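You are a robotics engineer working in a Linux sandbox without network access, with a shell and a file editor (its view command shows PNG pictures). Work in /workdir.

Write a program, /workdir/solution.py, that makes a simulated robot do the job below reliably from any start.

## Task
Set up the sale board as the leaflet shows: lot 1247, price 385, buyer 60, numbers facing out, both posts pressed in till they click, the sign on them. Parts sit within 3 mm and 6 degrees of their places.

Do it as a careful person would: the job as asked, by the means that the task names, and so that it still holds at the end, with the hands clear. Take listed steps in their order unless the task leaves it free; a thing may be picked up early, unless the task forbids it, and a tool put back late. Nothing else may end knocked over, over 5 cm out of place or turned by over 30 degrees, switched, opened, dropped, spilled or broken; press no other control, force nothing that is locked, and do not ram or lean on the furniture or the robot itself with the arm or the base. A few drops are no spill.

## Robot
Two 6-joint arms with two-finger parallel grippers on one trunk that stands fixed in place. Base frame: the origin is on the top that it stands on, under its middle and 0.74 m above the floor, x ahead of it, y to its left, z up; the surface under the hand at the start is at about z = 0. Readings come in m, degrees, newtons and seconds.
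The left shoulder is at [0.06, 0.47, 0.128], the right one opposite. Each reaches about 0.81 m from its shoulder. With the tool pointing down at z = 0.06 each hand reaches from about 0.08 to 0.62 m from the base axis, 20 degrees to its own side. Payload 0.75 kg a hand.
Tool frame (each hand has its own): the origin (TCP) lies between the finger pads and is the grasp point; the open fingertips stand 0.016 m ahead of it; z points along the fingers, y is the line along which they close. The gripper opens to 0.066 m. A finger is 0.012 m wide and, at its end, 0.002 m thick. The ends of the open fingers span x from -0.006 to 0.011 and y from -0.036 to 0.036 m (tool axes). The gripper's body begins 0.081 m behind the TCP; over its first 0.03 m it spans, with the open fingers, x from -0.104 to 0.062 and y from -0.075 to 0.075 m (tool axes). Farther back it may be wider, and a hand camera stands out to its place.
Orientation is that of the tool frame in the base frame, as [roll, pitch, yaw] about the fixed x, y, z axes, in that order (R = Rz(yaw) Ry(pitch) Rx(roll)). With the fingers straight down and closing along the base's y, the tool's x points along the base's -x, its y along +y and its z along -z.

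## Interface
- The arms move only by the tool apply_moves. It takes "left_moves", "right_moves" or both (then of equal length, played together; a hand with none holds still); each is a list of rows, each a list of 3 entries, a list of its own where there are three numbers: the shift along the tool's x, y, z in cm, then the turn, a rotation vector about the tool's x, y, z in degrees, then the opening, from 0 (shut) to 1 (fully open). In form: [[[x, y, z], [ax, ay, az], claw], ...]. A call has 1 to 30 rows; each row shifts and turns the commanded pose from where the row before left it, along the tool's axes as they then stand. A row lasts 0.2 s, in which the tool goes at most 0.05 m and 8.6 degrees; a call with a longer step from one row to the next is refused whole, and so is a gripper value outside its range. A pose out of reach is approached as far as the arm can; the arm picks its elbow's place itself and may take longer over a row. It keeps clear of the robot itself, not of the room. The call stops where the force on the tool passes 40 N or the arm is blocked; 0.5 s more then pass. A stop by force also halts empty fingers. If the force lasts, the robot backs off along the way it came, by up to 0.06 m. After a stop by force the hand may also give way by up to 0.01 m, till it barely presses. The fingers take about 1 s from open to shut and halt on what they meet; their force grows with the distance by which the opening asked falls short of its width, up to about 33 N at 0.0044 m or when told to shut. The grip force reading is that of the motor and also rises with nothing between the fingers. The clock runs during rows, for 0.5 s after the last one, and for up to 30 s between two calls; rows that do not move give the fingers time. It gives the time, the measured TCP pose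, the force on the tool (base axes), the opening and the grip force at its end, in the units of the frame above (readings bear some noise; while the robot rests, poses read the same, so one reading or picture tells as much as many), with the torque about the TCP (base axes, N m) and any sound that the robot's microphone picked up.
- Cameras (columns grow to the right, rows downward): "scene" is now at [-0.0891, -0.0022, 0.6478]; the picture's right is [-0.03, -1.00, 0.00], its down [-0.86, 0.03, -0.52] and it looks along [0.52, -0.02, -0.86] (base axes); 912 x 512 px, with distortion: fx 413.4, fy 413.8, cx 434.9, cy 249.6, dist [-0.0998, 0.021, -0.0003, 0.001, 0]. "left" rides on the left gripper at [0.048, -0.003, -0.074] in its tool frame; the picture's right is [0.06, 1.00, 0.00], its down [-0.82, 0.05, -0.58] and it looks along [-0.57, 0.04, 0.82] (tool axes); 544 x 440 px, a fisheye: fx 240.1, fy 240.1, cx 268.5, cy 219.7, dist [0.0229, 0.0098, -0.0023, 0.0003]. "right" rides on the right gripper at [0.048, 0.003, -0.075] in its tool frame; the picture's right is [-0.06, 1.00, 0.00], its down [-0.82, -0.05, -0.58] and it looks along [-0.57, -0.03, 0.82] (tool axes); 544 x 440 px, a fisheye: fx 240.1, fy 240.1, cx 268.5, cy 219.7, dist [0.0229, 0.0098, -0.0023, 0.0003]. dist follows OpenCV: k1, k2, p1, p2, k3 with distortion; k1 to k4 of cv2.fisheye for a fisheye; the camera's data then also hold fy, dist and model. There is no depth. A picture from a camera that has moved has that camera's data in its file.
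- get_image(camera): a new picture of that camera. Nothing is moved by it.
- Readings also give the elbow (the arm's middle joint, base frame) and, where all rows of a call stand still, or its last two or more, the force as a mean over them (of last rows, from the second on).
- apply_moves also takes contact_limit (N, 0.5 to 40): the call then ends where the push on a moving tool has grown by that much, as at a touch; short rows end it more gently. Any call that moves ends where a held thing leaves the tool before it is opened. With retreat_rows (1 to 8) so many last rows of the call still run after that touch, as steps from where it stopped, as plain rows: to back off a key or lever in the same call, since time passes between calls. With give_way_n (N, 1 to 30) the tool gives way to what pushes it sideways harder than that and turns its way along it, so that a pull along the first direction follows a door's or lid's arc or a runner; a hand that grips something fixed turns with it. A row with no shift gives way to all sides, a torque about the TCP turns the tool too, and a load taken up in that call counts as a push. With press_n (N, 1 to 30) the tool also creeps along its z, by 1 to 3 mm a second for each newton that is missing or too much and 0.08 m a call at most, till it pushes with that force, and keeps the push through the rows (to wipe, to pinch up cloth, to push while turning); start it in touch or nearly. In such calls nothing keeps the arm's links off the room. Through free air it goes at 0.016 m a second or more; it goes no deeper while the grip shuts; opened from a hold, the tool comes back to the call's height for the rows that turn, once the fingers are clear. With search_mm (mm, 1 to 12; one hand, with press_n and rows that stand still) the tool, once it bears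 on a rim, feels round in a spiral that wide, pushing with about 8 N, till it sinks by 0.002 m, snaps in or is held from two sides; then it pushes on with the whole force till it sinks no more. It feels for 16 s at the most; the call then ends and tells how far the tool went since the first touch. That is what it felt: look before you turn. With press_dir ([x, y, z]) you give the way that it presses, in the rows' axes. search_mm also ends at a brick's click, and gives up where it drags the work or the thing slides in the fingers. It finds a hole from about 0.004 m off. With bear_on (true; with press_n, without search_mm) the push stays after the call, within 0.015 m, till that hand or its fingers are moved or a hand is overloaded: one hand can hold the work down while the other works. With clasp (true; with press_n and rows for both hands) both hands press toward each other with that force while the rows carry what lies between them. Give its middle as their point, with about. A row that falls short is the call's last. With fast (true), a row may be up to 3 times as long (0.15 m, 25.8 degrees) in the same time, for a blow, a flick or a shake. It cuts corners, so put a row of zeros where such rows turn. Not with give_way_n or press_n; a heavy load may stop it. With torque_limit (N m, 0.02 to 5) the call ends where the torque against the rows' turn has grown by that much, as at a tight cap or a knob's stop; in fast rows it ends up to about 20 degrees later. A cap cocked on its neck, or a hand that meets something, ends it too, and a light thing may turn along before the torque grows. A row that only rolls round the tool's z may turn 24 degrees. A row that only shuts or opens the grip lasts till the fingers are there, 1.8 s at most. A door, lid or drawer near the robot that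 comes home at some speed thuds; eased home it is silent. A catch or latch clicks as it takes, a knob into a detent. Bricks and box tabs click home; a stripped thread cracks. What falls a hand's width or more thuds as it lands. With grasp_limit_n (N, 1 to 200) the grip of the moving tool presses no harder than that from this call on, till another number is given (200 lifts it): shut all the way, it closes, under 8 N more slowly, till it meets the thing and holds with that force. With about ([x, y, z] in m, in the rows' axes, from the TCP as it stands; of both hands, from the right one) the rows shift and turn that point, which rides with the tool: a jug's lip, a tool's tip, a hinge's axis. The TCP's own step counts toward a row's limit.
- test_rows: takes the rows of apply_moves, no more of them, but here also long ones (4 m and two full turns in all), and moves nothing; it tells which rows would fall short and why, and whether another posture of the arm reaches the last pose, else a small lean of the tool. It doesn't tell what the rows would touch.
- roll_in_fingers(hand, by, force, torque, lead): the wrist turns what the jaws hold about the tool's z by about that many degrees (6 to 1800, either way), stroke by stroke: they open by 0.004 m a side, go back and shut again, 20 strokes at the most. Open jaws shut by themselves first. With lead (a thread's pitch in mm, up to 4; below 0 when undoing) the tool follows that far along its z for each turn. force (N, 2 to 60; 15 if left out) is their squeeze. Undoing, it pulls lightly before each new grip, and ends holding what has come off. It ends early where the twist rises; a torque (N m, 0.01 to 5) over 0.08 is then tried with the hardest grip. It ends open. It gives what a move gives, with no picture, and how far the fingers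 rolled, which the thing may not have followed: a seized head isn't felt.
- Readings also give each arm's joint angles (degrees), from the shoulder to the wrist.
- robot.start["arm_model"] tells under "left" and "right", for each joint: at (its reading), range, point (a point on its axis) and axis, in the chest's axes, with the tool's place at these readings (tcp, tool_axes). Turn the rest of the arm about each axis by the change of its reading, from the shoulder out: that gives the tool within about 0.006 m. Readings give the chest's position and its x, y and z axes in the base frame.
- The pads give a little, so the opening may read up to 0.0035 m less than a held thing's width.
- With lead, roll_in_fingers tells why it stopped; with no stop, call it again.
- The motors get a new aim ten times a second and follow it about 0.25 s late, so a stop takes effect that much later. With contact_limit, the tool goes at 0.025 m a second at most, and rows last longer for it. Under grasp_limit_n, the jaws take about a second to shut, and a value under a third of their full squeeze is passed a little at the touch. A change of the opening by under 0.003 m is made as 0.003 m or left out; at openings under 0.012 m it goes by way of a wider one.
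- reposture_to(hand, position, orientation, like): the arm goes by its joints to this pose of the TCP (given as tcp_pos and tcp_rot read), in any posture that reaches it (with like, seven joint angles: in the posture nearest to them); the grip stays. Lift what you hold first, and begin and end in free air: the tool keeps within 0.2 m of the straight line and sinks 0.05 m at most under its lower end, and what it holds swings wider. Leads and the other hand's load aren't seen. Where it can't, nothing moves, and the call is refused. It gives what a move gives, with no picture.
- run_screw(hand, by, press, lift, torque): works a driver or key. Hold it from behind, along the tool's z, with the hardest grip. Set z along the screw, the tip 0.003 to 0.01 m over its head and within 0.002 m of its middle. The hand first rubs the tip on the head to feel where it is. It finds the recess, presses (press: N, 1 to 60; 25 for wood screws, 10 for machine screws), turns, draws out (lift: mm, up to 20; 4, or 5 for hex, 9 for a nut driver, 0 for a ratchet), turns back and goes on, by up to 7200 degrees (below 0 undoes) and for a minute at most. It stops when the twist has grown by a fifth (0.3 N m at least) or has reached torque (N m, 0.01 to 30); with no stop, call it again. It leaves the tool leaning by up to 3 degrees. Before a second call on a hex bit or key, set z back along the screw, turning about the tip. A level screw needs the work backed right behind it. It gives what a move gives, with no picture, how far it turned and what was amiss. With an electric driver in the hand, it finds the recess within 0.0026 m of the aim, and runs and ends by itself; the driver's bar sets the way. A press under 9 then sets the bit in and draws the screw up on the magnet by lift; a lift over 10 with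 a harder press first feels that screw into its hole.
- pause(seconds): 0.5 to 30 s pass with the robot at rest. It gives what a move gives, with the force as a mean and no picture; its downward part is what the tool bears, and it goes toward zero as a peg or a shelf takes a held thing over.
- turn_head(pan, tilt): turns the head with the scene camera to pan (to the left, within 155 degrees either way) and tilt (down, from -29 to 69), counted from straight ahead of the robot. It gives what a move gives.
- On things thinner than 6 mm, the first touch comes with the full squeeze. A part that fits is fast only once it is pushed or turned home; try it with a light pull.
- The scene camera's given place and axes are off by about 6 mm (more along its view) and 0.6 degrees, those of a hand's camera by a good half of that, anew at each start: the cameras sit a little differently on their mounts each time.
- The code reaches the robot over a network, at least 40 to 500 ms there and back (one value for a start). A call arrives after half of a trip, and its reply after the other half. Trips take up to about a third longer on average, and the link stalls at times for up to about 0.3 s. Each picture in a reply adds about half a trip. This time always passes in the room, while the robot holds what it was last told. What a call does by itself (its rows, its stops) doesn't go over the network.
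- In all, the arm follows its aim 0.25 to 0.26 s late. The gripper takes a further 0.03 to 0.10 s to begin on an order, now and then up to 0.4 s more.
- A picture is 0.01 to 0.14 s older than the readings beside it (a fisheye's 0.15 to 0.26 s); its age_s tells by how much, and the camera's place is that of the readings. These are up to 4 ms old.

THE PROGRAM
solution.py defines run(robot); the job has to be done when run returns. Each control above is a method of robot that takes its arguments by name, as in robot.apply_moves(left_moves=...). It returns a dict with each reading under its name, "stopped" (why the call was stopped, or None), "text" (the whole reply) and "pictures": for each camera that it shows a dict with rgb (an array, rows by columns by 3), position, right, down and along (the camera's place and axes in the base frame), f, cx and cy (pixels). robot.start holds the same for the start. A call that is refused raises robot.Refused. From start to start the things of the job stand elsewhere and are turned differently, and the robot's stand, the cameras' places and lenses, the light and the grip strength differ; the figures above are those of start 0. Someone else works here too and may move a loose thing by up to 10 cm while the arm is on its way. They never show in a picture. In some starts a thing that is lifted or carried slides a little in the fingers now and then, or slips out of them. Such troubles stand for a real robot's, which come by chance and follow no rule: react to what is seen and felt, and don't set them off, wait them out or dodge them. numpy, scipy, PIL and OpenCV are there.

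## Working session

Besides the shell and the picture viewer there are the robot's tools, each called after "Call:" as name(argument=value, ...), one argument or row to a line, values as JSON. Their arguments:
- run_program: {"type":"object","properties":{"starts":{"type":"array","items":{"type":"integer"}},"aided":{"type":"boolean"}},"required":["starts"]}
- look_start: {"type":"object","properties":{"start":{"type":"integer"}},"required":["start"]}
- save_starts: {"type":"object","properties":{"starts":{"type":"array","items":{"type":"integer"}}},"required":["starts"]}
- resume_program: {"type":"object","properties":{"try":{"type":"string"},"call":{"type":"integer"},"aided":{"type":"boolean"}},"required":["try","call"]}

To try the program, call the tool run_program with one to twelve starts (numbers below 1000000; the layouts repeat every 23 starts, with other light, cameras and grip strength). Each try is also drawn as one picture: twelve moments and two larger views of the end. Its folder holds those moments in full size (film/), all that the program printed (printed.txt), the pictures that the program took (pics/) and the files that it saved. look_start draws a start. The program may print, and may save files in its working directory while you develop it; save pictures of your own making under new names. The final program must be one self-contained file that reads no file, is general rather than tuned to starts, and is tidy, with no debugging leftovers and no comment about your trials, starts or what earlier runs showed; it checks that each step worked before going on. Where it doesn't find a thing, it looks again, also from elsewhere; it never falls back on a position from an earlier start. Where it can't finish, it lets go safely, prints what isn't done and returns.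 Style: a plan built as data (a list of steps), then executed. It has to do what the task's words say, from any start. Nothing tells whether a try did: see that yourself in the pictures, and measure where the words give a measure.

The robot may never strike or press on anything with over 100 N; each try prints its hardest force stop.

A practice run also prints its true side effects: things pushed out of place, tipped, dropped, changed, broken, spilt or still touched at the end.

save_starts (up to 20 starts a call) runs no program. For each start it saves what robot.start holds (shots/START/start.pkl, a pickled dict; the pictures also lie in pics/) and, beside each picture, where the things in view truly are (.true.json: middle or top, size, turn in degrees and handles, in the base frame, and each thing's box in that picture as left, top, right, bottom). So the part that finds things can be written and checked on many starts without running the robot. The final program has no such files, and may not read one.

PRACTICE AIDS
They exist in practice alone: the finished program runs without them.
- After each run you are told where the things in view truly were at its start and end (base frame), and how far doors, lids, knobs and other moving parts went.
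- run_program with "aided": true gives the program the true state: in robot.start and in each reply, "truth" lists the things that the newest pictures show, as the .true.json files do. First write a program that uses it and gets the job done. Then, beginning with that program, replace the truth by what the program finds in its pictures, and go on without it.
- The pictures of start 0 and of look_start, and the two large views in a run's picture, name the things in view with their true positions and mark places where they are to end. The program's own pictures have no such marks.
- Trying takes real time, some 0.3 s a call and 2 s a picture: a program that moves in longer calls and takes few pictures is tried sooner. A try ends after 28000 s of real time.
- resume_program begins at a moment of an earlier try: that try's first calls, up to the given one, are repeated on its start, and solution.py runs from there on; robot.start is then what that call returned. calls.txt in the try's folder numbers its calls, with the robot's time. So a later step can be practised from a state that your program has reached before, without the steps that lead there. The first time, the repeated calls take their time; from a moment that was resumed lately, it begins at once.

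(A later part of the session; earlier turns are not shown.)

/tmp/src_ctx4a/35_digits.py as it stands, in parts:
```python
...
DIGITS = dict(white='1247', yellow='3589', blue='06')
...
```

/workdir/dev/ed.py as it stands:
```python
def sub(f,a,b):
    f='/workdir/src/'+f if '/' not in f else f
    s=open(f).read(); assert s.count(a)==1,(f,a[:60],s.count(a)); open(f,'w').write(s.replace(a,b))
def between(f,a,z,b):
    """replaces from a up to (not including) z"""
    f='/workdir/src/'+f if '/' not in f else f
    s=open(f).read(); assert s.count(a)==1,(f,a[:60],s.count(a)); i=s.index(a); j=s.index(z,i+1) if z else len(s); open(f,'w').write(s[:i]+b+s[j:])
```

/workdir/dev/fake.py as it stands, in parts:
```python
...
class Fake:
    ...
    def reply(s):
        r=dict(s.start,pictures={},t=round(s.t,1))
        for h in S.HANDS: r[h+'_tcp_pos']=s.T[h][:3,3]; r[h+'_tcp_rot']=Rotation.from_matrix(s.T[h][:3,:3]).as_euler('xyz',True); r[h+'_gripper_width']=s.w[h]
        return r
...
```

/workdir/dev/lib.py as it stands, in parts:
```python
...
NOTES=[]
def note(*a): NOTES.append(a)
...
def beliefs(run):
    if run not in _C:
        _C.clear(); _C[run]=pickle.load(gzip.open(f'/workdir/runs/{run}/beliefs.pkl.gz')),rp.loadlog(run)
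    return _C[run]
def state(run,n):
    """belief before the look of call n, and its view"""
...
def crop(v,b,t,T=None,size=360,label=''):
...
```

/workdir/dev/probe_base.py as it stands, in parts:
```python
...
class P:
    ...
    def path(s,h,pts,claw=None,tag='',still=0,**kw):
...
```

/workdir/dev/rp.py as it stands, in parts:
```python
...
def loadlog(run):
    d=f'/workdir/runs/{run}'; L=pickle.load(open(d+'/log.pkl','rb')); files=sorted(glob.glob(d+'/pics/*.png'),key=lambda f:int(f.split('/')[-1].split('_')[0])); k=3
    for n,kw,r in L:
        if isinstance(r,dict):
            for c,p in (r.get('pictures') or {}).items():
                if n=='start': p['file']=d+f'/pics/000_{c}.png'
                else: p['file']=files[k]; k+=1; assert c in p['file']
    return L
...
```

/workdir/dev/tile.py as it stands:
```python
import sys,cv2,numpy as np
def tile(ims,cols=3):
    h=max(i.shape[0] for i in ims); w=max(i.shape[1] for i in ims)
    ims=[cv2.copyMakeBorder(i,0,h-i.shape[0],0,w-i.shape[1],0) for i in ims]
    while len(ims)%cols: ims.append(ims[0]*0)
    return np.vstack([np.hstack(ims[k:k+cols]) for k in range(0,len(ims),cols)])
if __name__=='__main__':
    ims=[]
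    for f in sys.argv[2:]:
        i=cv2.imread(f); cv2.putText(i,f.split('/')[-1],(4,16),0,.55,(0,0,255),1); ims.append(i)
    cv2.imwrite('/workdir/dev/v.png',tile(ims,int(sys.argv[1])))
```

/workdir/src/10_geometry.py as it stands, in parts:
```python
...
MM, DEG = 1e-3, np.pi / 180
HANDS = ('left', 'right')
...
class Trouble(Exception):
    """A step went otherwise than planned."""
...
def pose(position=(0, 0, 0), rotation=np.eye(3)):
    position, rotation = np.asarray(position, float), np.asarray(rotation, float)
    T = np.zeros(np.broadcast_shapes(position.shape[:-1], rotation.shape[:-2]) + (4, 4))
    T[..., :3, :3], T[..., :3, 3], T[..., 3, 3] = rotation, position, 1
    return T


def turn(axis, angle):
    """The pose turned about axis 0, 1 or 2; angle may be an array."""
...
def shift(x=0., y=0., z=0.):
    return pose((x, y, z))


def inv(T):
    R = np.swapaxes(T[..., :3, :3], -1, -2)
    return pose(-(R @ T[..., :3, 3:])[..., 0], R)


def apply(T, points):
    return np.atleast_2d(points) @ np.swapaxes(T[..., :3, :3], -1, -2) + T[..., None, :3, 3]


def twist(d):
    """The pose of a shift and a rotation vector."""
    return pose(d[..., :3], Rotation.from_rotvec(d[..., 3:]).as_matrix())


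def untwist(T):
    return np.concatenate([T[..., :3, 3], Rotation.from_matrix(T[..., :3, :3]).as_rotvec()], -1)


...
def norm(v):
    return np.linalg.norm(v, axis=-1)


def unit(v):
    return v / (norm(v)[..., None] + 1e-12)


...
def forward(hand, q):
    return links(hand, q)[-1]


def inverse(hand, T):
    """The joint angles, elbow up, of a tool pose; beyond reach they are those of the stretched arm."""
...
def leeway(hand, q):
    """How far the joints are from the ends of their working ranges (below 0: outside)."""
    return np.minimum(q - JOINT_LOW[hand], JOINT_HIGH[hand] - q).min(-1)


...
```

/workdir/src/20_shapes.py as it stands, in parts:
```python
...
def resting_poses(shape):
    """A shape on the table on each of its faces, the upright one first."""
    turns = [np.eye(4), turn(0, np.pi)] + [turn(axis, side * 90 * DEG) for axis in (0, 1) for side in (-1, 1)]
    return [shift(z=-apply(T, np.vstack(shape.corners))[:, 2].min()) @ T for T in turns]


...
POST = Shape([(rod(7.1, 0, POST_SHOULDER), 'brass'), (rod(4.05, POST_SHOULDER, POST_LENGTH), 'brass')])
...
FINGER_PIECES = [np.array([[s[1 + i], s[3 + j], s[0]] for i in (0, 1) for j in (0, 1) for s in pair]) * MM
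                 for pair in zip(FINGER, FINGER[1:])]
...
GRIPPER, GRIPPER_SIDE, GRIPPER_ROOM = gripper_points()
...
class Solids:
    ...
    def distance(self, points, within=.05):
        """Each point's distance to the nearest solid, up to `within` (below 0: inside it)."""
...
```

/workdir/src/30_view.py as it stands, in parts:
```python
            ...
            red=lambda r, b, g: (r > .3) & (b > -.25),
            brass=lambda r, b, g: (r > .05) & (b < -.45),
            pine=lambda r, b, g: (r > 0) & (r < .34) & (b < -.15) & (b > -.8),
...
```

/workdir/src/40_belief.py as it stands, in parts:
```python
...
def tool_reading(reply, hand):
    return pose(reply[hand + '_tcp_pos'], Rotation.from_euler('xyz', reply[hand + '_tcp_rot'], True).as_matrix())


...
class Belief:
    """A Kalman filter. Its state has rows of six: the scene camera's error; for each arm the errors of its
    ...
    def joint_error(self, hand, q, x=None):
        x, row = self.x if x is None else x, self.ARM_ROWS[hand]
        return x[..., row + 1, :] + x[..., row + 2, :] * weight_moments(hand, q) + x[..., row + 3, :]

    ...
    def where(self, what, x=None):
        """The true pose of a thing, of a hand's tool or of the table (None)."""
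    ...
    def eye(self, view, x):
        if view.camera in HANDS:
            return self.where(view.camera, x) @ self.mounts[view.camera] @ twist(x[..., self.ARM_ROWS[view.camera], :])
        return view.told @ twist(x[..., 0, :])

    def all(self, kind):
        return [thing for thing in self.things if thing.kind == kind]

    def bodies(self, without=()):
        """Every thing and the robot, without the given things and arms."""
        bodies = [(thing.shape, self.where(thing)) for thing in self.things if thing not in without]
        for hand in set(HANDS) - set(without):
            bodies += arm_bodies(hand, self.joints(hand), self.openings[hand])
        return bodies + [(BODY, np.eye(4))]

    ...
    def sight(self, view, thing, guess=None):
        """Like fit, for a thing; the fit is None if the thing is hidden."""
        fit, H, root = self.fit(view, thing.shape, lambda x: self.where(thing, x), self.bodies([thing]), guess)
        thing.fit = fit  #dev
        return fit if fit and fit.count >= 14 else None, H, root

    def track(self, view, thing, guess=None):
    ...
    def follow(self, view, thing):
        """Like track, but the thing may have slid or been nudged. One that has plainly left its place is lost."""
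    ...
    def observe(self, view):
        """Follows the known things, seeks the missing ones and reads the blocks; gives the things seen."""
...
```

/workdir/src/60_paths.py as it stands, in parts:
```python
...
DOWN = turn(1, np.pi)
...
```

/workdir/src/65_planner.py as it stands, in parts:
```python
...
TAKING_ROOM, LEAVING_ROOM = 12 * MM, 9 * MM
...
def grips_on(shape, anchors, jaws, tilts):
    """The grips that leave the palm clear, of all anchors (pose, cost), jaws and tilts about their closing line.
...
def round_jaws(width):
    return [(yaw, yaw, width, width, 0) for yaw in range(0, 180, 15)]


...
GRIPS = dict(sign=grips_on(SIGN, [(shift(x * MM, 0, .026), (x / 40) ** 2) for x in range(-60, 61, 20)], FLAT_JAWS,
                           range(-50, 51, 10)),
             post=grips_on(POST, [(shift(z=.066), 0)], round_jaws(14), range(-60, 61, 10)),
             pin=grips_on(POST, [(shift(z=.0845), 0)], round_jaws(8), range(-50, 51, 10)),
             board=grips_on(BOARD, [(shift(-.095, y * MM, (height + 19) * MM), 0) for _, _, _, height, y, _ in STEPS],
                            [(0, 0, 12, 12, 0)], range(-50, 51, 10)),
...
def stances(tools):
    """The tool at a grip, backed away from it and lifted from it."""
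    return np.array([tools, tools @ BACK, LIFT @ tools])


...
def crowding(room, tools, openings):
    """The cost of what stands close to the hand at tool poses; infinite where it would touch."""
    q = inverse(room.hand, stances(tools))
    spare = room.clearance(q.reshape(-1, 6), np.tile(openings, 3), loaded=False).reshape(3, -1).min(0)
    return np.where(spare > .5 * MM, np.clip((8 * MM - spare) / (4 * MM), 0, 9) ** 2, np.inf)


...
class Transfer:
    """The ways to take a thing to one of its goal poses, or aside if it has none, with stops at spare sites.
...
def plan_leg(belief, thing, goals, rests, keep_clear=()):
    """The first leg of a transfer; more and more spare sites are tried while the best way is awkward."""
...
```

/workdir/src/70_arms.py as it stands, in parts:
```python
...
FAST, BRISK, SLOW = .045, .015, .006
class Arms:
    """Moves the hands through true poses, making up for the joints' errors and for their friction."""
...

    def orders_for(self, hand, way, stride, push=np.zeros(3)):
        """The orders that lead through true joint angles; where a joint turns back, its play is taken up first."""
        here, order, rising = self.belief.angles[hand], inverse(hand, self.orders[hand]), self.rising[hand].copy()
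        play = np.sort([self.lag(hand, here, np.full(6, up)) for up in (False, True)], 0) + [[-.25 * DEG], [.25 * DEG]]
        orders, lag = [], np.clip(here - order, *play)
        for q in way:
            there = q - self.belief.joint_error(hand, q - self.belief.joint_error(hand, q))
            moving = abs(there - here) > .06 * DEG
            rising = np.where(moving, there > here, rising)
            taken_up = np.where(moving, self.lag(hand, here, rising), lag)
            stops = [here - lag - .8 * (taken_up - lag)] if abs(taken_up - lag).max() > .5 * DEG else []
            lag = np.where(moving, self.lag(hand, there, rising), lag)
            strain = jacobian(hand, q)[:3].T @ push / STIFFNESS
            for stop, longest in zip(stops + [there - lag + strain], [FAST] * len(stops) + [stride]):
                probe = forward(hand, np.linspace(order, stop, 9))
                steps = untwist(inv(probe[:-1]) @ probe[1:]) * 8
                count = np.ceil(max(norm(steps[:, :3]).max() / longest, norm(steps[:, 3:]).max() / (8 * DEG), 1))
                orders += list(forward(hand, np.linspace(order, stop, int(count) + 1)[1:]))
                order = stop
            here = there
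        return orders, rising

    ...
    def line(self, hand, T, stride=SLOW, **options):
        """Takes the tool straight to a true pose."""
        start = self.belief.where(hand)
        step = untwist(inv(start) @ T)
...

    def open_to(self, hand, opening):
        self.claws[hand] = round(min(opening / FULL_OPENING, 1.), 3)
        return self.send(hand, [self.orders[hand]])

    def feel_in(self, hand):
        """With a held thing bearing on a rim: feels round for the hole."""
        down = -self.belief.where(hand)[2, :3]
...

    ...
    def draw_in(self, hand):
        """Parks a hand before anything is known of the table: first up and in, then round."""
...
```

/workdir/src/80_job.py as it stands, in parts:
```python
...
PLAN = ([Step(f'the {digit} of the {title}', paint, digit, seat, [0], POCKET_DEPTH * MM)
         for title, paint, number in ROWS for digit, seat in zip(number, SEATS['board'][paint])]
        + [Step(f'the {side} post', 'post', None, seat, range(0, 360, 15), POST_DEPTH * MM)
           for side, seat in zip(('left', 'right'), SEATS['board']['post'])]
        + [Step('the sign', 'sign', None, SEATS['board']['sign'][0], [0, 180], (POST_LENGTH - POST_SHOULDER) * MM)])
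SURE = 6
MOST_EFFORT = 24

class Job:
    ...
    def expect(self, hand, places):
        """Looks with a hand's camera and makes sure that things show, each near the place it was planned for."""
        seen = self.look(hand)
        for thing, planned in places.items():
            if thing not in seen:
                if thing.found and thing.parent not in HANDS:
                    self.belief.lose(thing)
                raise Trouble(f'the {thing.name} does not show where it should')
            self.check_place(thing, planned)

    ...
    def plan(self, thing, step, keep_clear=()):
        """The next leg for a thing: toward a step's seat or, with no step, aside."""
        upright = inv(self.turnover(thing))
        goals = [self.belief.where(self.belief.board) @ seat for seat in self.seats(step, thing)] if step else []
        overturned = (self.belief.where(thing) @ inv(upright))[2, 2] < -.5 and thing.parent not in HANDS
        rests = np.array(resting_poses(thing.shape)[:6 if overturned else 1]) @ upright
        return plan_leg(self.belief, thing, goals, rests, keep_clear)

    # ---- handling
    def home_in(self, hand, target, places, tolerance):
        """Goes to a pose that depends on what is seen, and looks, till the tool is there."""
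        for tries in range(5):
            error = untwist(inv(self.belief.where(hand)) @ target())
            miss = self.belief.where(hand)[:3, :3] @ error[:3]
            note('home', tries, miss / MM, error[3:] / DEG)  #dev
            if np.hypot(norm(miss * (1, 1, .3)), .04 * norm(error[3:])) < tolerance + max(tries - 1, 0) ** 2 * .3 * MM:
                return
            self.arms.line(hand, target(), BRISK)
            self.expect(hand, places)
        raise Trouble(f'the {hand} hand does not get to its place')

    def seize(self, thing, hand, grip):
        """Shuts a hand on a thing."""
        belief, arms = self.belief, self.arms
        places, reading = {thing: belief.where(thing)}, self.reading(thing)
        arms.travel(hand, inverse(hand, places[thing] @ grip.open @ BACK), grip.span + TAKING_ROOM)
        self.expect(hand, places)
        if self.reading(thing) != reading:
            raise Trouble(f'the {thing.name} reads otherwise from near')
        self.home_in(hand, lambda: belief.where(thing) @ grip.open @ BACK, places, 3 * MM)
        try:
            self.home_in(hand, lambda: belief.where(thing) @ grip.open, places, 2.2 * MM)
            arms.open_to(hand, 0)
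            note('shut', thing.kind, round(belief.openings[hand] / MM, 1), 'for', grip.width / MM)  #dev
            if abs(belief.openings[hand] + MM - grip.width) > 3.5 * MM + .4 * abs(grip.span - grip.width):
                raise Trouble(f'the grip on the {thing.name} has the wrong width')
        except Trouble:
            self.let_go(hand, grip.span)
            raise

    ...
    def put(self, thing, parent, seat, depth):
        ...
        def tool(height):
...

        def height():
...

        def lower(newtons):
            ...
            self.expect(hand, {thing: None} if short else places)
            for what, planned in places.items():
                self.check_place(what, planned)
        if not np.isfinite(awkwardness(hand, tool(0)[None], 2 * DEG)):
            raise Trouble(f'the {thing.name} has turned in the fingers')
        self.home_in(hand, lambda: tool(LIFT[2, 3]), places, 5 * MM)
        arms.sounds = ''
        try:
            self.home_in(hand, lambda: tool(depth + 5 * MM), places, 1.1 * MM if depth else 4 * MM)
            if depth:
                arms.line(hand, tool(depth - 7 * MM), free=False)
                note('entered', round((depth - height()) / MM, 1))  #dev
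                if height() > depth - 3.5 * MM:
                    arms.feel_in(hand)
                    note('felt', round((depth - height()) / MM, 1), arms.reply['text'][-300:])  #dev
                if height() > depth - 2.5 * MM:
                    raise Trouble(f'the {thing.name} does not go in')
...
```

```bash
cd /workdir/dev; cat > cr.py <<'E'
"""cr.py RUN:call:row ... : plain crops with the belief's marks"""
from lib import *
ims=[]
for a in sys.argv[1:]:
    run,n,row=a.split(':'); r,s=run.split('_'); run='%03d_start%s'%(int(r),s); b,v=state(run,int(n)); t=b.stock[int(row)-9]
    T=b.where(t); ang=np.degrees(np.arccos(abs(unit(v.eye[:3,3]-apply(T,t.shape.middle)[0])@T[:3,2])))
    ims+=[crop(v,b,t,label=a+' %.0f deg'%ang)]
cv2.imwrite('/workdir/dev/v.png',tile(ims,4))
E
OMP_NUM_THREADS=1 python cr.py 16_3:266:13 16_3:268:13 16_3:272:13 16_3:274:13 16_3:280:13 16_3:285:13 16_3:290:13 16_3:294:13 16_3:303:14 16_3:307:14 16_3:311:14 16_3:315:14 16_3:319:14 16_3:325:14 16_7:284:13 16_7:288:13
```

```text
(no output)
```

View /workdir/dev/v.png

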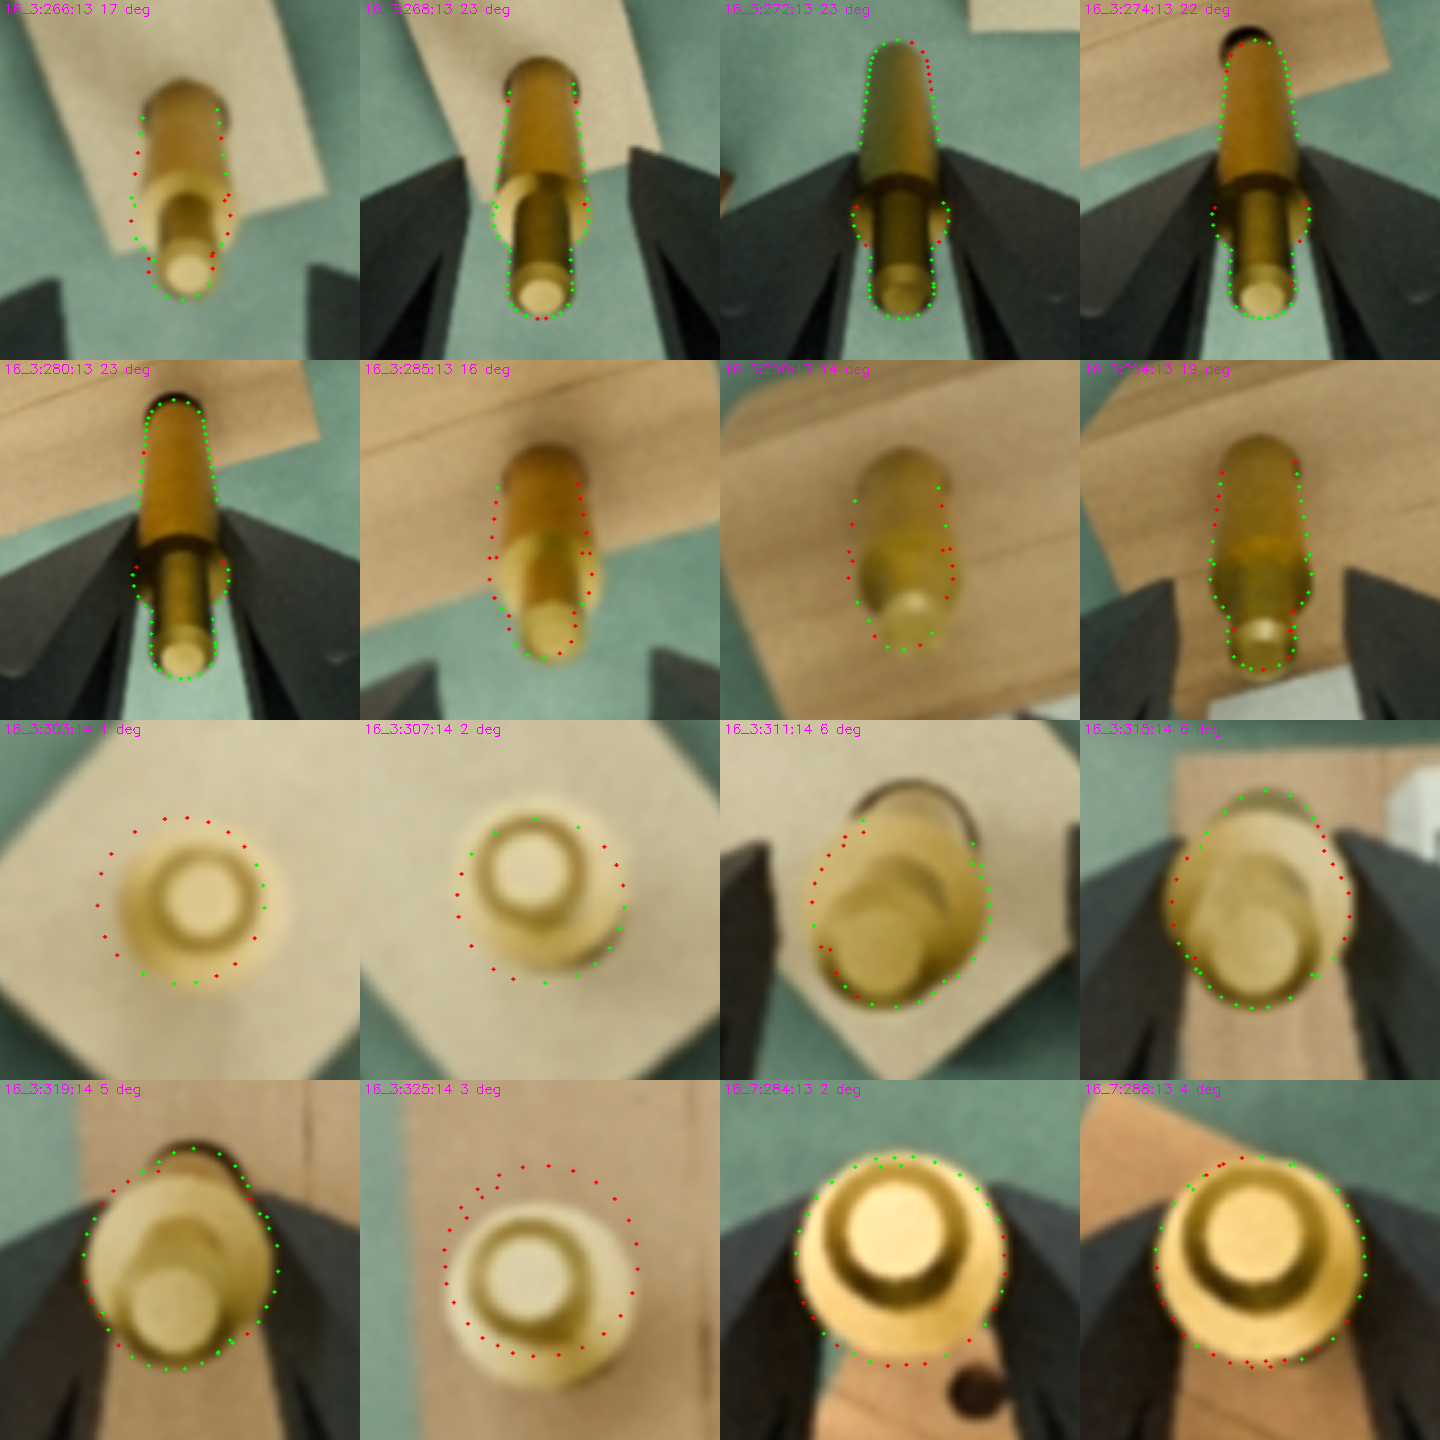

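```bash
cd /workdir/dev
cat > sm.py <<'E'
"""small moves: intended vs reached joint changes"""
from lib import *
import sys
rows=[]
for run in sys.argv[1:]:
    L=rp.loadlog(run); order={h:None for h in HANDS}; q={h:inverse(h,tool_reading(L[0][2],h)) for h in HANDS}
    for n,(name,kw,r) in enumerate(L):
        if not isinstance(r,dict) or 'left_tcp_pos' not in r: continue
        for h in HANDS:
            before=order[h]
            if name=='reposture_to' and kw['hand']==h: order[h]=pose(kw['position'],Rotation.from_euler('xyz',kw['orientation'],True).as_matrix())
            elif name=='apply_moves' and h+'_moves' in kw and order[h] is not None:
                for s,t,c in kw[h+'_moves']: order[h]=order[h]@twist(np.r_[np.array(s)*.01,np.array(t)*DEG])
                if r['stopped'] or 'press_n' in kw or any('out of reach' in k for k in r): order[h]=None
                elif before is not None:
                    qn=inverse(h,tool_reading(r,h)); rows.append((run,n,h,(inverse(h,order[h])-inverse(h,before))/DEG,(qn-q[h])/DEG,(qn-inverse(h,order[h]))/DEG,len(kw[h+'_moves'])))
            q[h]=inverse(h,tool_reading(r,h))
for run,n,h,do,dq,lag,k in rows:
    if run.endswith('t0') and (322<=n<=328 or 350<=n<=357 or 366<n<378) or run.endswith('t3') and 273<=n<=280: print(run[-1],n,h[0],k,'order',do,'moved',dq,'lag',lag)
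E
OMP_NUM_THREADS=1 python sm.py 016_start0 016_start3
```

```text
0 322 r 11 order [ 9.96  7.24 -8.48  5.7  -7.01 49.73] moved [ 9.76  6.04 -6.47  5.95 -7.78 49.55] lag [-0.28  0.22  1.28  0.21  0.17 -0.45]
0 324 r 2 order [ 0.17  0.63 -0.03 -0.86  0.66 -0.08] moved [ 0.34  0.72 -0.37 -0.92  0.34  0.18] lag [-0.11  0.3   0.93  0.15 -0.15 -0.19]
0 326 r 3 order [ 0.02 -1.91  0.84 -0.07 -0.28  0.02] moved [-0.   -0.04 -0.25 -0.09  0.25  0.04] lag [-0.13  2.17 -0.16  0.12  0.37 -0.17]
0 328 r 2 order [ 0.01 -0.01  0.04 -0.   -0.03  0.01] moved [ 0.03 -0.08  0.1  -0.1  -0.07  0.04] lag [-0.12  2.1  -0.1   0.03  0.33 -0.14]
0 350 r 9 order [ 13.76   5.27  -3.46  -0.82 -10.17  25.26] moved [ 13.48   4.96  -3.49  -0.88 -10.25  25.26] lag [-0.18  0.14  0.86  0.07  0.07 -0.21]
0 352 r 3 order [ 0.1  -2.16  3.11 -0.36 -1.66 -0.02] moved [ 0.12 -0.92  3.26 -0.26 -2.02 -0.07] lag [-0.16  1.38  1.01  0.16 -0.29 -0.26]
0 354 r 3 order [-0.03  1.94 -0.96  0.42  0.54 -0.6 ] moved [ 0.04  1.15 -2.18  0.13  1.52 -0.12] lag [-0.09  0.59 -0.2  -0.12  0.69  0.22]
0 356 r 3 order [-0.01 -1.75  0.78 -0.36 -0.41  0.45] moved [ 0.07 -0.57  1.14 -0.11 -1.06  0.07] lag [-0.01  1.77  0.16  0.12  0.04 -0.17]
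0 368 r 4 order [-0.4   2.35 -9.15  2.41  7.87 -2.75] moved [-0.43  1.19 -6.4   2.03  5.71 -2.49] lag [ 0.02 -0.1   2.68 -0.05 -1.3   0.41]
0 370 r 3 order [ 0.22 -2.63  3.87 -0.49 -2.68  1.35] moved [ 0.07 -0.14  1.6  -0.17 -1.24  0.83] lag [-0.13  2.39  0.41  0.27  0.15 -0.11]
0 372 r 2 order [ 0.01 -0.07 -0.57  0.04 -0.12  0.05] moved [-0.   -0.05 -0.64  0.03  0.12  0.01] lag [-0.14  2.4   0.34  0.26  0.39 -0.15]
0 374 r 2 order [ 0.01  0.02  0.53 -0.04  0.07  0.03] moved [ 0.03 -0.34  1.03 -0.1  -0.3   0.21] lag [-0.13  2.04  0.83  0.2   0.02  0.02]
0 376 r 2 order [ 0.   -0.07 -0.42 -0.04 -0.04  0.01] moved [-0.01  0.05 -0.81  0.03  0.32 -0.03] lag [-0.14  2.16  0.44  0.28  0.38 -0.02]
3 273 r 17 order [ 11.27  23.6  -32.53  -0.74  12.1  -32.67] moved [ 11.44  23.98 -32.39  -0.55  11.73 -31.87] lag [-0.31  0.34  0.86  0.26 -0.09  0.31]
3 275 r 3 order [-0.15  0.53  1.81  1.   -1.42 -0.47] moved [-0.04  0.31  1.12  0.58 -1.05 -0.56] lag [-0.2   0.12  0.16 -0.15  0.29  0.22]
3 277 r 2 order [-0.03  0.03 -0.98 -0.36  0.55  0.48] moved [-0.    0.25 -0.18 -0.18  0.28 -0.08] lag [-0.17  0.34  0.97  0.04  0.01 -0.34]
3 279 r 3 order [ 0.01 -1.42  0.06 -0.07 -0.56  0.07] moved [ 0.05 -0.28 -0.03 -0.19 -0.45  0.08] lag [-0.13  1.49  0.87 -0.08  0.13 -0.34]
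```

```bash
cd /workdir/dev; cat ed.py build.py; cat p_survey.py
```

```text
def sub(f,a,b):
    f='/workdir/src/'+f if '/' not in f else f
    s=open(f).read(); assert s.count(a)==1,(f,a[:60],s.count(a)); open(f,'w').write(s.replace(a,b))
def between(f,a,z,b):
    """replaces from a up to (not including) z"""
    f='/workdir/src/'+f if '/' not in f else f
    s=open(f).read(); assert s.count(a)==1,(f,a[:60],s.count(a)); i=s.index(a); j=s.index(z,i+1) if z else len(s); open(f,'w').write(s[:i]+b+s[j:])
"""build.py [final] [probe file]: lines ending in '#dev' are dropped in the final program"""
import glob,sys,re
parts=[open(f).read().strip('\n') for f in sorted(glob.glob('/workdir/src/*.py'))]
s='\n\n\n'.join(parts)+'\n'
if 'final' in sys.argv: s=''.join(l for l in s.splitlines(True) if not l.rstrip().endswith('#dev'))
else:
    for f in sys.argv[1:]: s+='\n\n'+open(f).read()
    s+=open('/workdir/dev/hook.py').read()
open('/workdir/solution.py','w').write(s); compile(s,'solution.py','exec'); print(len(s.splitlines()),'lines')
def run(robot):
    B=Belief(robot.start); A=Arms(robot,B)
    for h in HANDS: A.draw_in(h)
    def look(cam):
        v=View(cam,robot.get_image(camera=cam)['pictures'][cam],B.balances,B.mat); txt=[]
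        if B.mat is None: B.learn_mat(v)
        if cam in HANDS and cam not in done: B.learn_fingers(v); done.add(cam)
        for t in list(B.things):
            r=B.track(v,t)
            if r is not None: txt.append('%s%s %d %.2f %.2f'%('' if r else '!!',t.kind,t.fit.count,t.fit.edges,t.fit.fill))
        for kind in STOCK:
            while kind!='post' and len(B.all(kind))<STOCK[kind]:
                T=B.search(v,kind,[np.eye(4)])
                if T is None: break
                t=B.add(kind,None,T[0],on_table(25,15)); r=B.track(v,t,T[1])
                txt.append('+%s%s %d %.2f %.2f'%('' if r else '!!',t.kind,t.fit.count,t.fit.edges,t.fit.fill))
                if kind=='holder':
                    for S in HOLDER_SEATS: B.add('post',t,S,spread(.5,.5,.5,.7,.7,.1))
        note(cam,'; '.join(txt))
    done=set(); look('scene')
    if not B.all('leaflet'): B.add('leaflet',None,shift(B.mat.max(0)[0]-.13,-.38)@turn(2,-90*DEG),on_table(25,5))
    T=B.where(B.all('board')[0]); spots=apply(T,np.array([[x,y,z] for x in(-150,0,150) for y,z in((-80,22),(-20,60),(90,98))])*MM)
    for h in HANDS:
        S=stations(B,[h],spots,np.tile(UP,(9,1)),.25)
        if S: A.travel(h,S[0][1]); look(h)
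        blocks=[t for t in B.things if t.kind in DIGITS and (B.where(t)[1,3]>0)==(h=='left')]
        for k in RANDOM.permutation(len(blocks))[:4]:
            t=blocks[k]; T=B.where(t); side=1 if RANDOM.random()<.5 else -1
            S=stations(B,[h],apply(T,np.array([[0,0,56],[0,9,30],[0,-9,30]])*MM),np.array([UP,T[:3,1],-T[:3,1]]),.07)
            if S: A.travel(h,S[0][1]); look(h)
        A.park(h)
    look('scene')
```

```bash
cd /workdir/dev; cat > p_nudge.py <<'E'
def _orders_for(self, hand, way, stride, push=np.zeros(3)):
    here, order, rising = self.belief.angles[hand], inverse(hand, self.orders[hand]), self.rising[hand].copy()
    m = .25 if VAR[0] == 0 else .5
    play = np.sort([self.lag(hand, here, np.full(6, up)) for up in (False, True)], 0) + [[-m * DEG], [m * DEG]]
    orders, lag = [], np.clip(here - order, *play)
    surplus = lag - self.lag(hand, here, rising)
    if VAR[0] == 0: surplus *= 0
    if VAR[0] == 2: surplus *= np.where((surplus < 0) == rising, 1, .3)
    for q in way:
        there = q - self.belief.joint_error(hand, q - self.belief.joint_error(hand, q))
        moving = abs(there - here) > (.06 if VAR[0] == 0 else .04) * DEG
        surplus *= np.where(moving & ((there > here) != rising), 0, np.exp(-abs(there - here) / (2 * DEG)))
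        rising = np.where(moving, there > here, rising)
        taken_up = np.where(moving, self.lag(hand, here, rising) + surplus, lag)
        stops = [here - lag - .8 * (taken_up - lag)] if abs(taken_up - lag).max() > .5 * DEG else []
        lag = np.where(moving, self.lag(hand, there, rising) + surplus, lag)
        for stop, longest in zip(stops + [there - lag], [FAST] * len(stops) + [stride]):
            probe = forward(hand, np.linspace(order, stop, 9))
            steps = untwist(inv(probe[:-1]) @ probe[1:]) * 8
            count = np.ceil(max(norm(steps[:, :3]).max() / longest, norm(steps[:, 3:]).max() / (8 * DEG), 1))
            orders += list(forward(hand, np.linspace(order, stop, int(count) + 1)[1:]))
            order = stop
        here = there
    return orders, rising
Arms.orders_for = _orders_for
VAR = [0]
def run(robot):
    B=Belief(robot.start); A=Arms(robot,B)
    for h in HANDS: A.draw_in(h)
    h='right'; R=np.random.default_rng(5); out=[]
    for k in range(18):
        while True:
            T=shift(R.uniform(.25,.5),R.uniform(-.25,.1),.27)@turn(1,-R.uniform(0,30)*DEG)@turn(2,R.uniform(-1.5,1.5))@DOWN
            if leeway(h,inverse(h,T))>8*DEG and leeway(h,inverse(h,shift(z=.03)@T))>5*DEG: break
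        for v in range(3):
            VAR[0]=v
            A.follow(h,[inverse(h,shift(*R.normal(size=2)*.002,.02)@T)],FAST); e=[]
            for j in range(5):
                A.line(h,T,BRISK); d=(T-B.where(h))[:3,3]/MM; e.append(np.r_[d,untwist(inv(B.where(h))@T)[3:]/DEG])
            out.append((v,np.array(e)))
    _pickle.dump(out,open('nudge.pkl','wb'))
    for v in range(3):
        E=np.array([e for w,e in out if w==v]); lat=norm(E[...,:2])
        print(v,'lat',np.sqrt((lat**2).mean(0)),'z',np.sqrt((E[...,2]**2).mean(0)),'best',np.sqrt((np.minimum.accumulate(lat,1)**2).mean(0)))
E
python build.py p_nudge.py
```

```text
1941 lines
```

Call:
run_program(
  starts=[0,3],
  aided=true,
)

```text
start 0: the program ran to its end; ended at 411 s after 328 calls; force stops 0; side effects: none; picture: runs/017_start0/film.png
truly, at the start (base frame, m): stepped board middle [0.318, -0.094, 0.066], turned -90.0 degrees; figure three block middle [0.132, -0.076, 0.028], turned 142.0 degrees; figure one block middle [0.024, 0.105, 0.028], turned -144.0 degrees; figure zero block middle [0.242, 0.221, 0.028], turned 148.0 degrees; figure seven block middle [0.555, 0.131, 0.028], turned -82.0 degrees; figure five block middle [0.134, 0.121, 0.028], turned 92.0 degrees; figure four block middle [0.503, -0.132, 0.028], turned 8.0 degrees; figure six block middle [0.222, -0.466, 0.028], turned 2.0 degrees; figure eight block middle [0.173, -0.315, 0.028], turned 134.0 degrees; figure two block middle [0.355, -0.308, 0.028], turned 17.0 degrees; red sign middle [0.365, 0.381, 0.025], turned 151.0 degrees; brass post middle [0.443, -0.434, 0.052], turned -106.0 degrees; brass post middle [0.427, -0.487, 0.052], turned -106.0 degrees; post holder middle [0.435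, -0.46, 0.012], turned -106.0 degrees; outer cheek middle [0.362, 0.653, 0.015], turned -90.0 degrees; leaflet middle [0.605, -0.39, 0.133], turned -86.0 degrees
truly, at the end (base frame, m): stepped board middle [0.318, -0.094, 0.066], turned -90.0 degrees; figure three block middle [0.132, -0.076, 0.028], turned 142.0 degrees; figure one block middle [0.024, 0.105, 0.028], turned -144.0 degrees; figure zero block middle [0.242, 0.221, 0.028], turned 148.0 degrees; figure seven block middle [0.555, 0.131, 0.028], turned -82.0 degrees; figure five block middle [0.134, 0.121, 0.028], turned 92.0 degrees; figure four block middle [0.503, -0.132, 0.028], turned 8.0 degrees; figure six block middle [0.222, -0.466, 0.028], turned 2.0 degrees; figure eight block middle [0.173, -0.315, 0.028], turned 134.0 degrees; figure two block middle [0.355, -0.308, 0.028], turned 17.0 degrees; red sign middle [0.365, 0.381, 0.025], turned 151.0 degrees; brass post middle [0.443, -0.434, 0.052], turned -106.0 degrees; brass post middle [0.427, -0.487, 0.052], turned -106.0 degrees; leaflet middle [0.605, -0.39, 0.133], turned -86.0 degrees; dome nut middle [0.135, 0.585, 0.011], turned -56.0 degrees; middle cheek middle [0.265, 0.659, 0.014], turned -90.0 degrees
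0 lat [1.35 1.14 1.02 0.91 0.87] z [1.16 1.53 1.15 1.04 0.96] best [1.35 1.12 0.98 0.8  0.73]
1 lat [1.34 0.96 1.08 0.97 0.78] z [1.36 0.92 0.9  1.07 1.21] best [1.34 0.87 0.69 0.54 0.48]
2 lat [1.43 0.84 0.74 0.95 0.91] z [1.01 0.78 0.88 0.61 0.72] best [1.43 0.78 0.62 0.58 0.5 ]
calls 329 pictures 0 t 410.5 cpu 3

start 3: the program ran to its end; ended at 477 s after 328 calls; force stops 0; side effects: none; picture: runs/017_start3/film.png
truly, at the start (base frame, m): stepped board middle [0.39, -0.041, 0.066], turned 93.0 degrees; figure three block middle [0.228, 0.394, 0.028], turned 130.0 degrees; figure one block middle [0.139, 0.083, 0.028], turned 103.0 degrees; figure zero block middle [0.487, 0.327, 0.028], turned -52.0 degrees; figure seven block middle [0.189, 0.038, 0.028], turned 142.0 degrees; figure five block middle [0.487, 0.273, 0.028], turned -16.0 degrees; figure four block middle [0.099, 0.057, 0.028], turned -84.0 degrees; figure six block middle [0.419, -0.418, 0.028], turned -171.0 degrees; figure eight block middle [0.128, -0.202, 0.028], turned -67.0 degrees; figure two block middle [0.196, -0.226, 0.028], turned -45.0 degrees; red sign middle [0.398, 0.162, 0.025], turned -1.0 degrees; brass post middle [0.249, -0.335, 0.052], turned -55.0 degrees; brass post middle [0.281, -0.38, 0.052], turned -55.0 degrees; post holder middle [0.265, -0.358, 0.012], turned -55.0 degrees; figure nine block middle [0.305, 0.273, 0.028], turned -87.0 degrees; leaflet middle [0.622, -0.402, 0.133], turned -92.0 degrees
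truly, at the end (base frame, m): stepped board middle [0.39, -0.041, 0.066], turned 93.0 degrees; figure three block middle [0.228, 0.394, 0.028], turned 130.0 degrees; figure one block middle [0.139, 0.083, 0.028], turned 103.0 degrees; figure zero block middle [0.487, 0.327, 0.028], turned -52.0 degrees; figure seven block middle [0.189, 0.038, 0.028], turned 142.0 degrees; figure five block middle [0.487, 0.273, 0.028], turned -16.0 degrees; figure four block middle [0.099, 0.057, 0.028], turned -84.0 degrees; figure six block middle [0.419, -0.418, 0.028], turned -171.0 degrees; figure eight block middle [0.128, -0.202, 0.028], turned -67.0 degrees; figure two block middle [0.196, -0.226, 0.028], turned -45.0 degrees; red sign middle [0.398, 0.162, 0.025], turned -1.0 degrees; brass post middle [0.249, -0.335, 0.052], turned -55.0 degrees; brass post middle [0.281, -0.38, 0.052], turned -55.0 degrees; leaflet middle [0.622, -0.402, 0.133], turned -92.0 degrees; figure nine block middle [0.305, 0.273, 0.028], turned -87.0 degrees; dome nut middle [0.135, 0.635, 0.011], turned -56.0 degrees
0 lat [1.15 0.88 0.92 0.83 0.85] z [0.98 0.74 0.79 0.68 0.76] best [1.15 0.86 0.79 0.7  0.66]
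1 lat [1.1  0.71 0.74 0.58 0.75] z [0.7  0.73 0.83 0.72 0.66] best [1.1  0.64 0.5  0.43 0.38]
2 lat [1.24 0.8  0.7  0.87 1.03] z [0.8  1.18 0.86 0.8  0.7 ] best [1.24 0.74 0.52 0.42 0.34]
calls 329 pictures 0 t 476.8 cpu 3
```

```bash
cd /workdir/dev; cat > /tmp/e.py <<'E'
import sys; sys.path.insert(0,'/workdir/dev')
from ed import *
between('70_arms.py',"    def orders_for(","            strain =",'''    def orders_for(self, hand, way, stride, push=np.zeros(3)):
        """The orders that lead through true joint angles. Where a joint turns back, its play is taken up first;
        where it goes on by a little, it keeps the lag that it has."""
        here, order, rising = self.belief.angles[hand], inverse(hand, self.orders[hand]), self.rising[hand].copy()
        play = np.sort([self.lag(hand, here, np.full(6, up)) for up in (False, True)], 0) + [[-.5 * DEG], [.5 * DEG]]
        orders, lag = [], np.clip(here - order, *play)
        surplus = lag - self.lag(hand, here, rising)
        for q in way:
            there = q - self.belief.joint_error(hand, q - self.belief.joint_error(hand, q))
            moving = abs(there - here) > .04 * DEG
            surplus *= np.where(moving & ((there > here) != rising), 0, np.exp(-abs(there - here) / (2 * DEG)))
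            rising = np.where(moving, there > here, rising)
            taken_up = np.where(moving, self.lag(hand, here, rising) + surplus, lag)
            stops = [here - lag - .8 * (taken_up - lag)] if abs(taken_up - lag).max() > .5 * DEG else []
            lag = np.where(moving, self.lag(hand, there, rising) + surplus, lag)
''')
sub('70_arms.py',"    def open_to(",'''    def miss(self, hand, T):
        """How far the fingertips, or what they hold, are from where a tool pose has them; height counts less."""
        held = self.belief.held
        points = apply(held.relative, np.vstack(held.shape.corners)) if held else FINGER_PIECES[0]
        return norm(apply(T - self.belief.where(hand), points) * (1, 1, .3)).max()

    def reach(self, hand, T, tolerance):
        """Like line, with a few nudges after it if the tool rests too far off."""
        for _ in range(4):
            self.line(hand, T, BRISK)
            if self.miss(hand, T) < tolerance:
                break

    def open_to(''')
between('80_job.py',"        for tries in range(5):\n            error","    def seize(",'''        for tries in range(5):
            note('home', tries, (target() - self.belief.where(hand))[:3, 3] / MM, round(self.arms.miss(hand, target()) / MM, 2))  #dev
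            if self.arms.miss(hand, target()) < tolerance + max(tries - 1, 0) ** 2 * .2 * MM:
                return
            self.arms.reach(hand, target(), .8 * tolerance)
            self.expect(hand, places)
        raise Trouble(f'the {hand} hand does not get to its place')

''')
sub('80_job.py',"            if thing not in seen:\n","            if thing not in seen and not (thing.snug and thing.parent in seen):\n")
between('80_job.py',"            self.home_in(hand, lambda: tool(depth + 5 * MM)","        except Trouble:\n            self.lift",'''            self.home_in(hand, lambda: tool(depth + 5 * MM), places, ENTRY_ROOM[thing.kind] if depth else 4 * MM)
            if depth:
                arms.line(hand, tool(depth - 7 * MM), free=False)
                note('entered', round((depth - height()) / MM, 1), np.round(apply(inv(belief.where(parent) @ seat) @ belief.where(thing), np.zeros(3))[0, :2] / MM, 1))  #dev
                if height() > depth - 3.5 * MM:
                    arms.feel_in(hand)
                    note('felt', round((depth - height()) / MM, 1), arms.reply['text'].split('first touch')[-1][:30])  #dev
                    if height() > depth / 2:
                        raise Trouble(f'the {thing.name} does not go in')
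            lower(3 if depth else 1.5)
            if depth and height() > 2 * MM:
                lower(9)
                if height() > depth / 2:
                    raise Trouble(f'the {thing.name} sticks')
''')
sub('80_job.py',"SURE = 6\n","ENTRY_ROOM = dict(post=.8 * MM, sign=1.5 * MM, **dict.fromkeys(DIGITS, 1.1 * MM))\nSURE = 6\n")
sub('65_planner.py',"post=grips_on(POST, [(shift(z=.066), 0)], round_jaws(14), range(-60, 61, 10))","post=grips_on(POST, [(shift(z=.043), 0)], round_jaws(14), range(-70, 1, 10))")
sub('40_belief.py','''        """Like fit, for a thing; the fit is None if the thing is hidden."""
        fit, H, root = self.fit(view, thing.shape, lambda x: self.where(thing, x), self.bodies([thing]), guess)
        thing.fit = fit  #dev
        return fit if fit and fit.count >= 14 else None, H, root
''','''        """Like fit, for a thing. The fit is None if the thing is hidden, or a post seen end on, which mirrors."""
        fit, H, root = self.fit(view, thing.shape, lambda x: self.where(thing, x), self.bodies([thing]), guess)
        thing.fit = fit  #dev
        sight_line = unit(apply(inv(self.where(thing)), view.eye[:3, 3])[0] - thing.shape.middle)
        end_on = thing.kind == 'post' and abs(sight_line[2]) > np.cos(13 * DEG)
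        return fit if fit and fit.count >= 14 and not end_on else None, H, root
''')
sub('30_view.py',"brass=lambda r, b, g: (r > .05) & (b < -.45)","brass=lambda r, b, g: (r > -.1) & (b < -.42)")
E
python /tmp/e.py; cat > pl3.py <<'E'
"""planner on a lying post"""
from lib import *
B,L=beliefs('016_start0'); n=max(k for k in B if L[k][1]['camera']=='scene'); b,v=state('016_start0',n); b.observe(v)
class J(Job):
    def __init__(s,b): s.belief=b
j=J(b); print(len(GRIPS['post']))
for t in b.all('post'):
    print(t.row,b.where(t)[:3,2:].T,t.parent)
    for step in PLAN[9:11]:
        t0=time.time(); NOTES.clear(); leg=j.plan(t,step); print(step.name,leg and (leg.hand,leg.cost,leg.goal),NOTES,round(time.time()-t0,1))
    tr=Transfer(b,t,[],[]); c=tr.costs[0]
    for h in range(2):
        k=np.argsort(c[h])[:6]; print(HANDS[h],k,c[h,k],crowding(tr.rooms[h],tr.tools[0,k],tr.spans[k]+TAKING_ROOM))
E
OMP_NUM_THREADS=1 python pl3.py
```

```text
192
13 [[ 1.    0.02 -0.  ]
 [ 0.51  0.03  0.01]] None
the left post None [] 1.8
the right post None [] 1.7
left [0 1 2 3 4 5] [inf inf inf inf inf inf] [inf inf inf inf inf inf]
right [0 1 2 3 4 5] [inf inf inf inf inf inf] [inf inf inf inf inf inf]
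14 [[-0.58 -0.81  0.  ]
 [ 0.49  0.22  0.01]] None
the left post None [] 1.9
the right post None [] 2.4
left [ 96  97  98  99 100  80] [1.63 2.37 2.96 3.96 4.82 6.04] [inf inf inf inf inf inf]
right [116   0   2   1   4   5] [11.36   inf   inf   inf   inf   inf] [inf inf inf inf inf inf]
```

```bash
cd /workdir/dev; cat >> pl3.py <<'E'
for k in (96,97,98):
    T=tr.tools[0,k]; print(T[:3]); P=GRIPPER+np.outer(GRIPPER_SIDE,(0,1,0))*.013
    for S in stances(T):
        d=tr.rooms[0].solids.distance(apply(S,P))-GRIPPER_ROOM; i=d.argmin(); print(k,d[i]/MM,P[i]/MM,apply(S,P[i])/MM)
print(b.where(b.board)[:3])
E
OMP_NUM_THREADS=1 python pl3.py | tail -22
```

```text
right [116   0   2   1   4   5] [11.36   inf   inf   inf   inf   inf] [inf inf inf inf inf inf]
[[ 0.55  0.81  0.2   0.46]
 [ 0.77 -0.58  0.27  0.17]
 [ 0.34  0.   -0.94  0.02]]
96 -15.600445873071365 [-104.     26.    -98.67] [[404.88  52.66  74.63]]
96 0.8371018528625972 [-104.     -8.67  -83.  ] [[370.52  64.23 104.11]]
96 -5.373624567244144 [-104.   26.  -83.] [[407.96  56.96  97.89]]
[[ 0.51  0.81  0.29  0.46]
 [ 0.71 -0.58  0.4   0.17]
 [ 0.5   0.   -0.87  0.02]]
97 -28.3039355670136 [-104.     26.   -114.33] [[394.7   38.44  63.22]]
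97 -26.429694849882566 [-104.   26.  -83.] [[390.17  32.12  76.82]]
97 -17.17052182892242 [-104.   26.  -83.] [[403.76  51.08  74.02]]
[[ 0.45  0.81  0.37  0.46]
 [ 0.63 -0.58  0.52  0.17]
 [ 0.64  0.   -0.77  0.01]]
98 -38.56169738475295 [-104.   26. -130.] [[384.53  24.22  47.38]]
98 -43.81186844514516 [-104.     26.    -98.67] [[378.7   16.08  59.43]]
98 -29.908471498566023 [-104.     26.   -114.33] [[390.37  32.37  73.34]]
[[ 0.01  1.    0.    0.32]
 [-1.    0.01 -0.   -0.09]
 [-0.   -0.    1.    0.  ]]
```

```bash
cd /workdir/dev; cat > /tmp/e.py <<'E'
import sys; sys.path.insert(0,'/workdir/dev')
from ed import *
sub('65_planner.py',"post=grips_on(POST, [(shift(z=.043), 0)], round_jaws(14), range(-70, 1, 10))","post=grips_on(POST, [(shift(z=.043), 0)], round_jaws(14), range(-50, 1, 10))\n             + grips_on(POST, [(shift(z=.043), 0)], round_jaws(14)[::6], [*range(-130, -59, 10), *range(60, 131, 10)])")
sub('80_job.py','''        overturned = (self.belief.where(thing) @ inv(upright))[2, 2] < -.5 and thing.parent not in HANDS
        rests = np.array(resting_poses(thing.shape)[:6 if overturned else 1]) @ upright
        return plan_leg(self.belief, thing, goals, rests, keep_clear)
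''','''        standing, _, *lying = resting_poses(thing.shape)
        leg = plan_leg(self.belief, thing, goals, np.array([standing]) @ upright, keep_clear)
        if not leg and (self.belief.where(thing) @ inv(upright))[2, 2] < .9:
            leg = plan_leg(self.belief, thing, goals, np.array([standing] * 3 + lying) @ upright, keep_clear)
        return leg
''')
E
python /tmp/e.py; OMP_NUM_THREADS=1 python pl3.py | head -18 | cut -c1-330; python build.py
```

```text
208
13 [[ 1.    0.02 -0.  ]
 [ 0.51  0.03  0.01]] None
the left post None [] 3.8
the right post None [] 4.2
left [158 160 159   0   4   1] [2.47 4.47 4.51  inf  inf  inf] [inf inf inf inf inf inf]
right [0 1 2 3 4 5] [inf inf inf inf inf inf] [inf inf inf inf inf inf]
14 [[-0.58 -0.81  0.  ]
 [ 0.49  0.22  0.01]] None
the left post ('left', np.float64(8.701803602723178), np.int64(18)) [('plan', np.float64(9.0), [(0, 'l', 200, 4.6), (19, 'l', 200, 4.4)]), ('plan', np.float64(8.7), [(0, 'l', 200, 4.4), (19, 'l', 200, 4.3)])] 0.6
the right post ('left', np.float64(23.621617097546004), None) [('plan', np.float64(27.6), [(0, 'l', 200, 4.7), (132, 'l', 200, 5.7), (132, 'r', 200, 5.1), (9, 'r', 200, 5.1)]), ('plan', np.float64(23.6), [(0, 'l', 203, 2.9), (411, 'l', 203, 2.8), (411, 'r', 200, 5.4), (9, 'r', 200, 5.6)])] 19.7
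left [202 180 181 179 203 205] [0.84 0.84 0.92 0.93 1.09 1.19] [2.38 1.81  inf 2.4  1.81 2.87]
right [86  0  2  1  4  5] [11.29   inf   inf   inf   inf   inf] [inf inf inf inf inf inf]
[[ 0.19  0.71  0.68  0.46]
 [ 0.81 -0.5   0.3   0.17]
 [ 0.55  0.5  -0.67  0.01]]
96 -30.096986459022467 [-104.   26. -130.] [[365.46  37.92  55.02]]
96 -30.096986459022453 [-104.   26.  -83.] [[365.46  37.92  55.02]]
1917 lines
```

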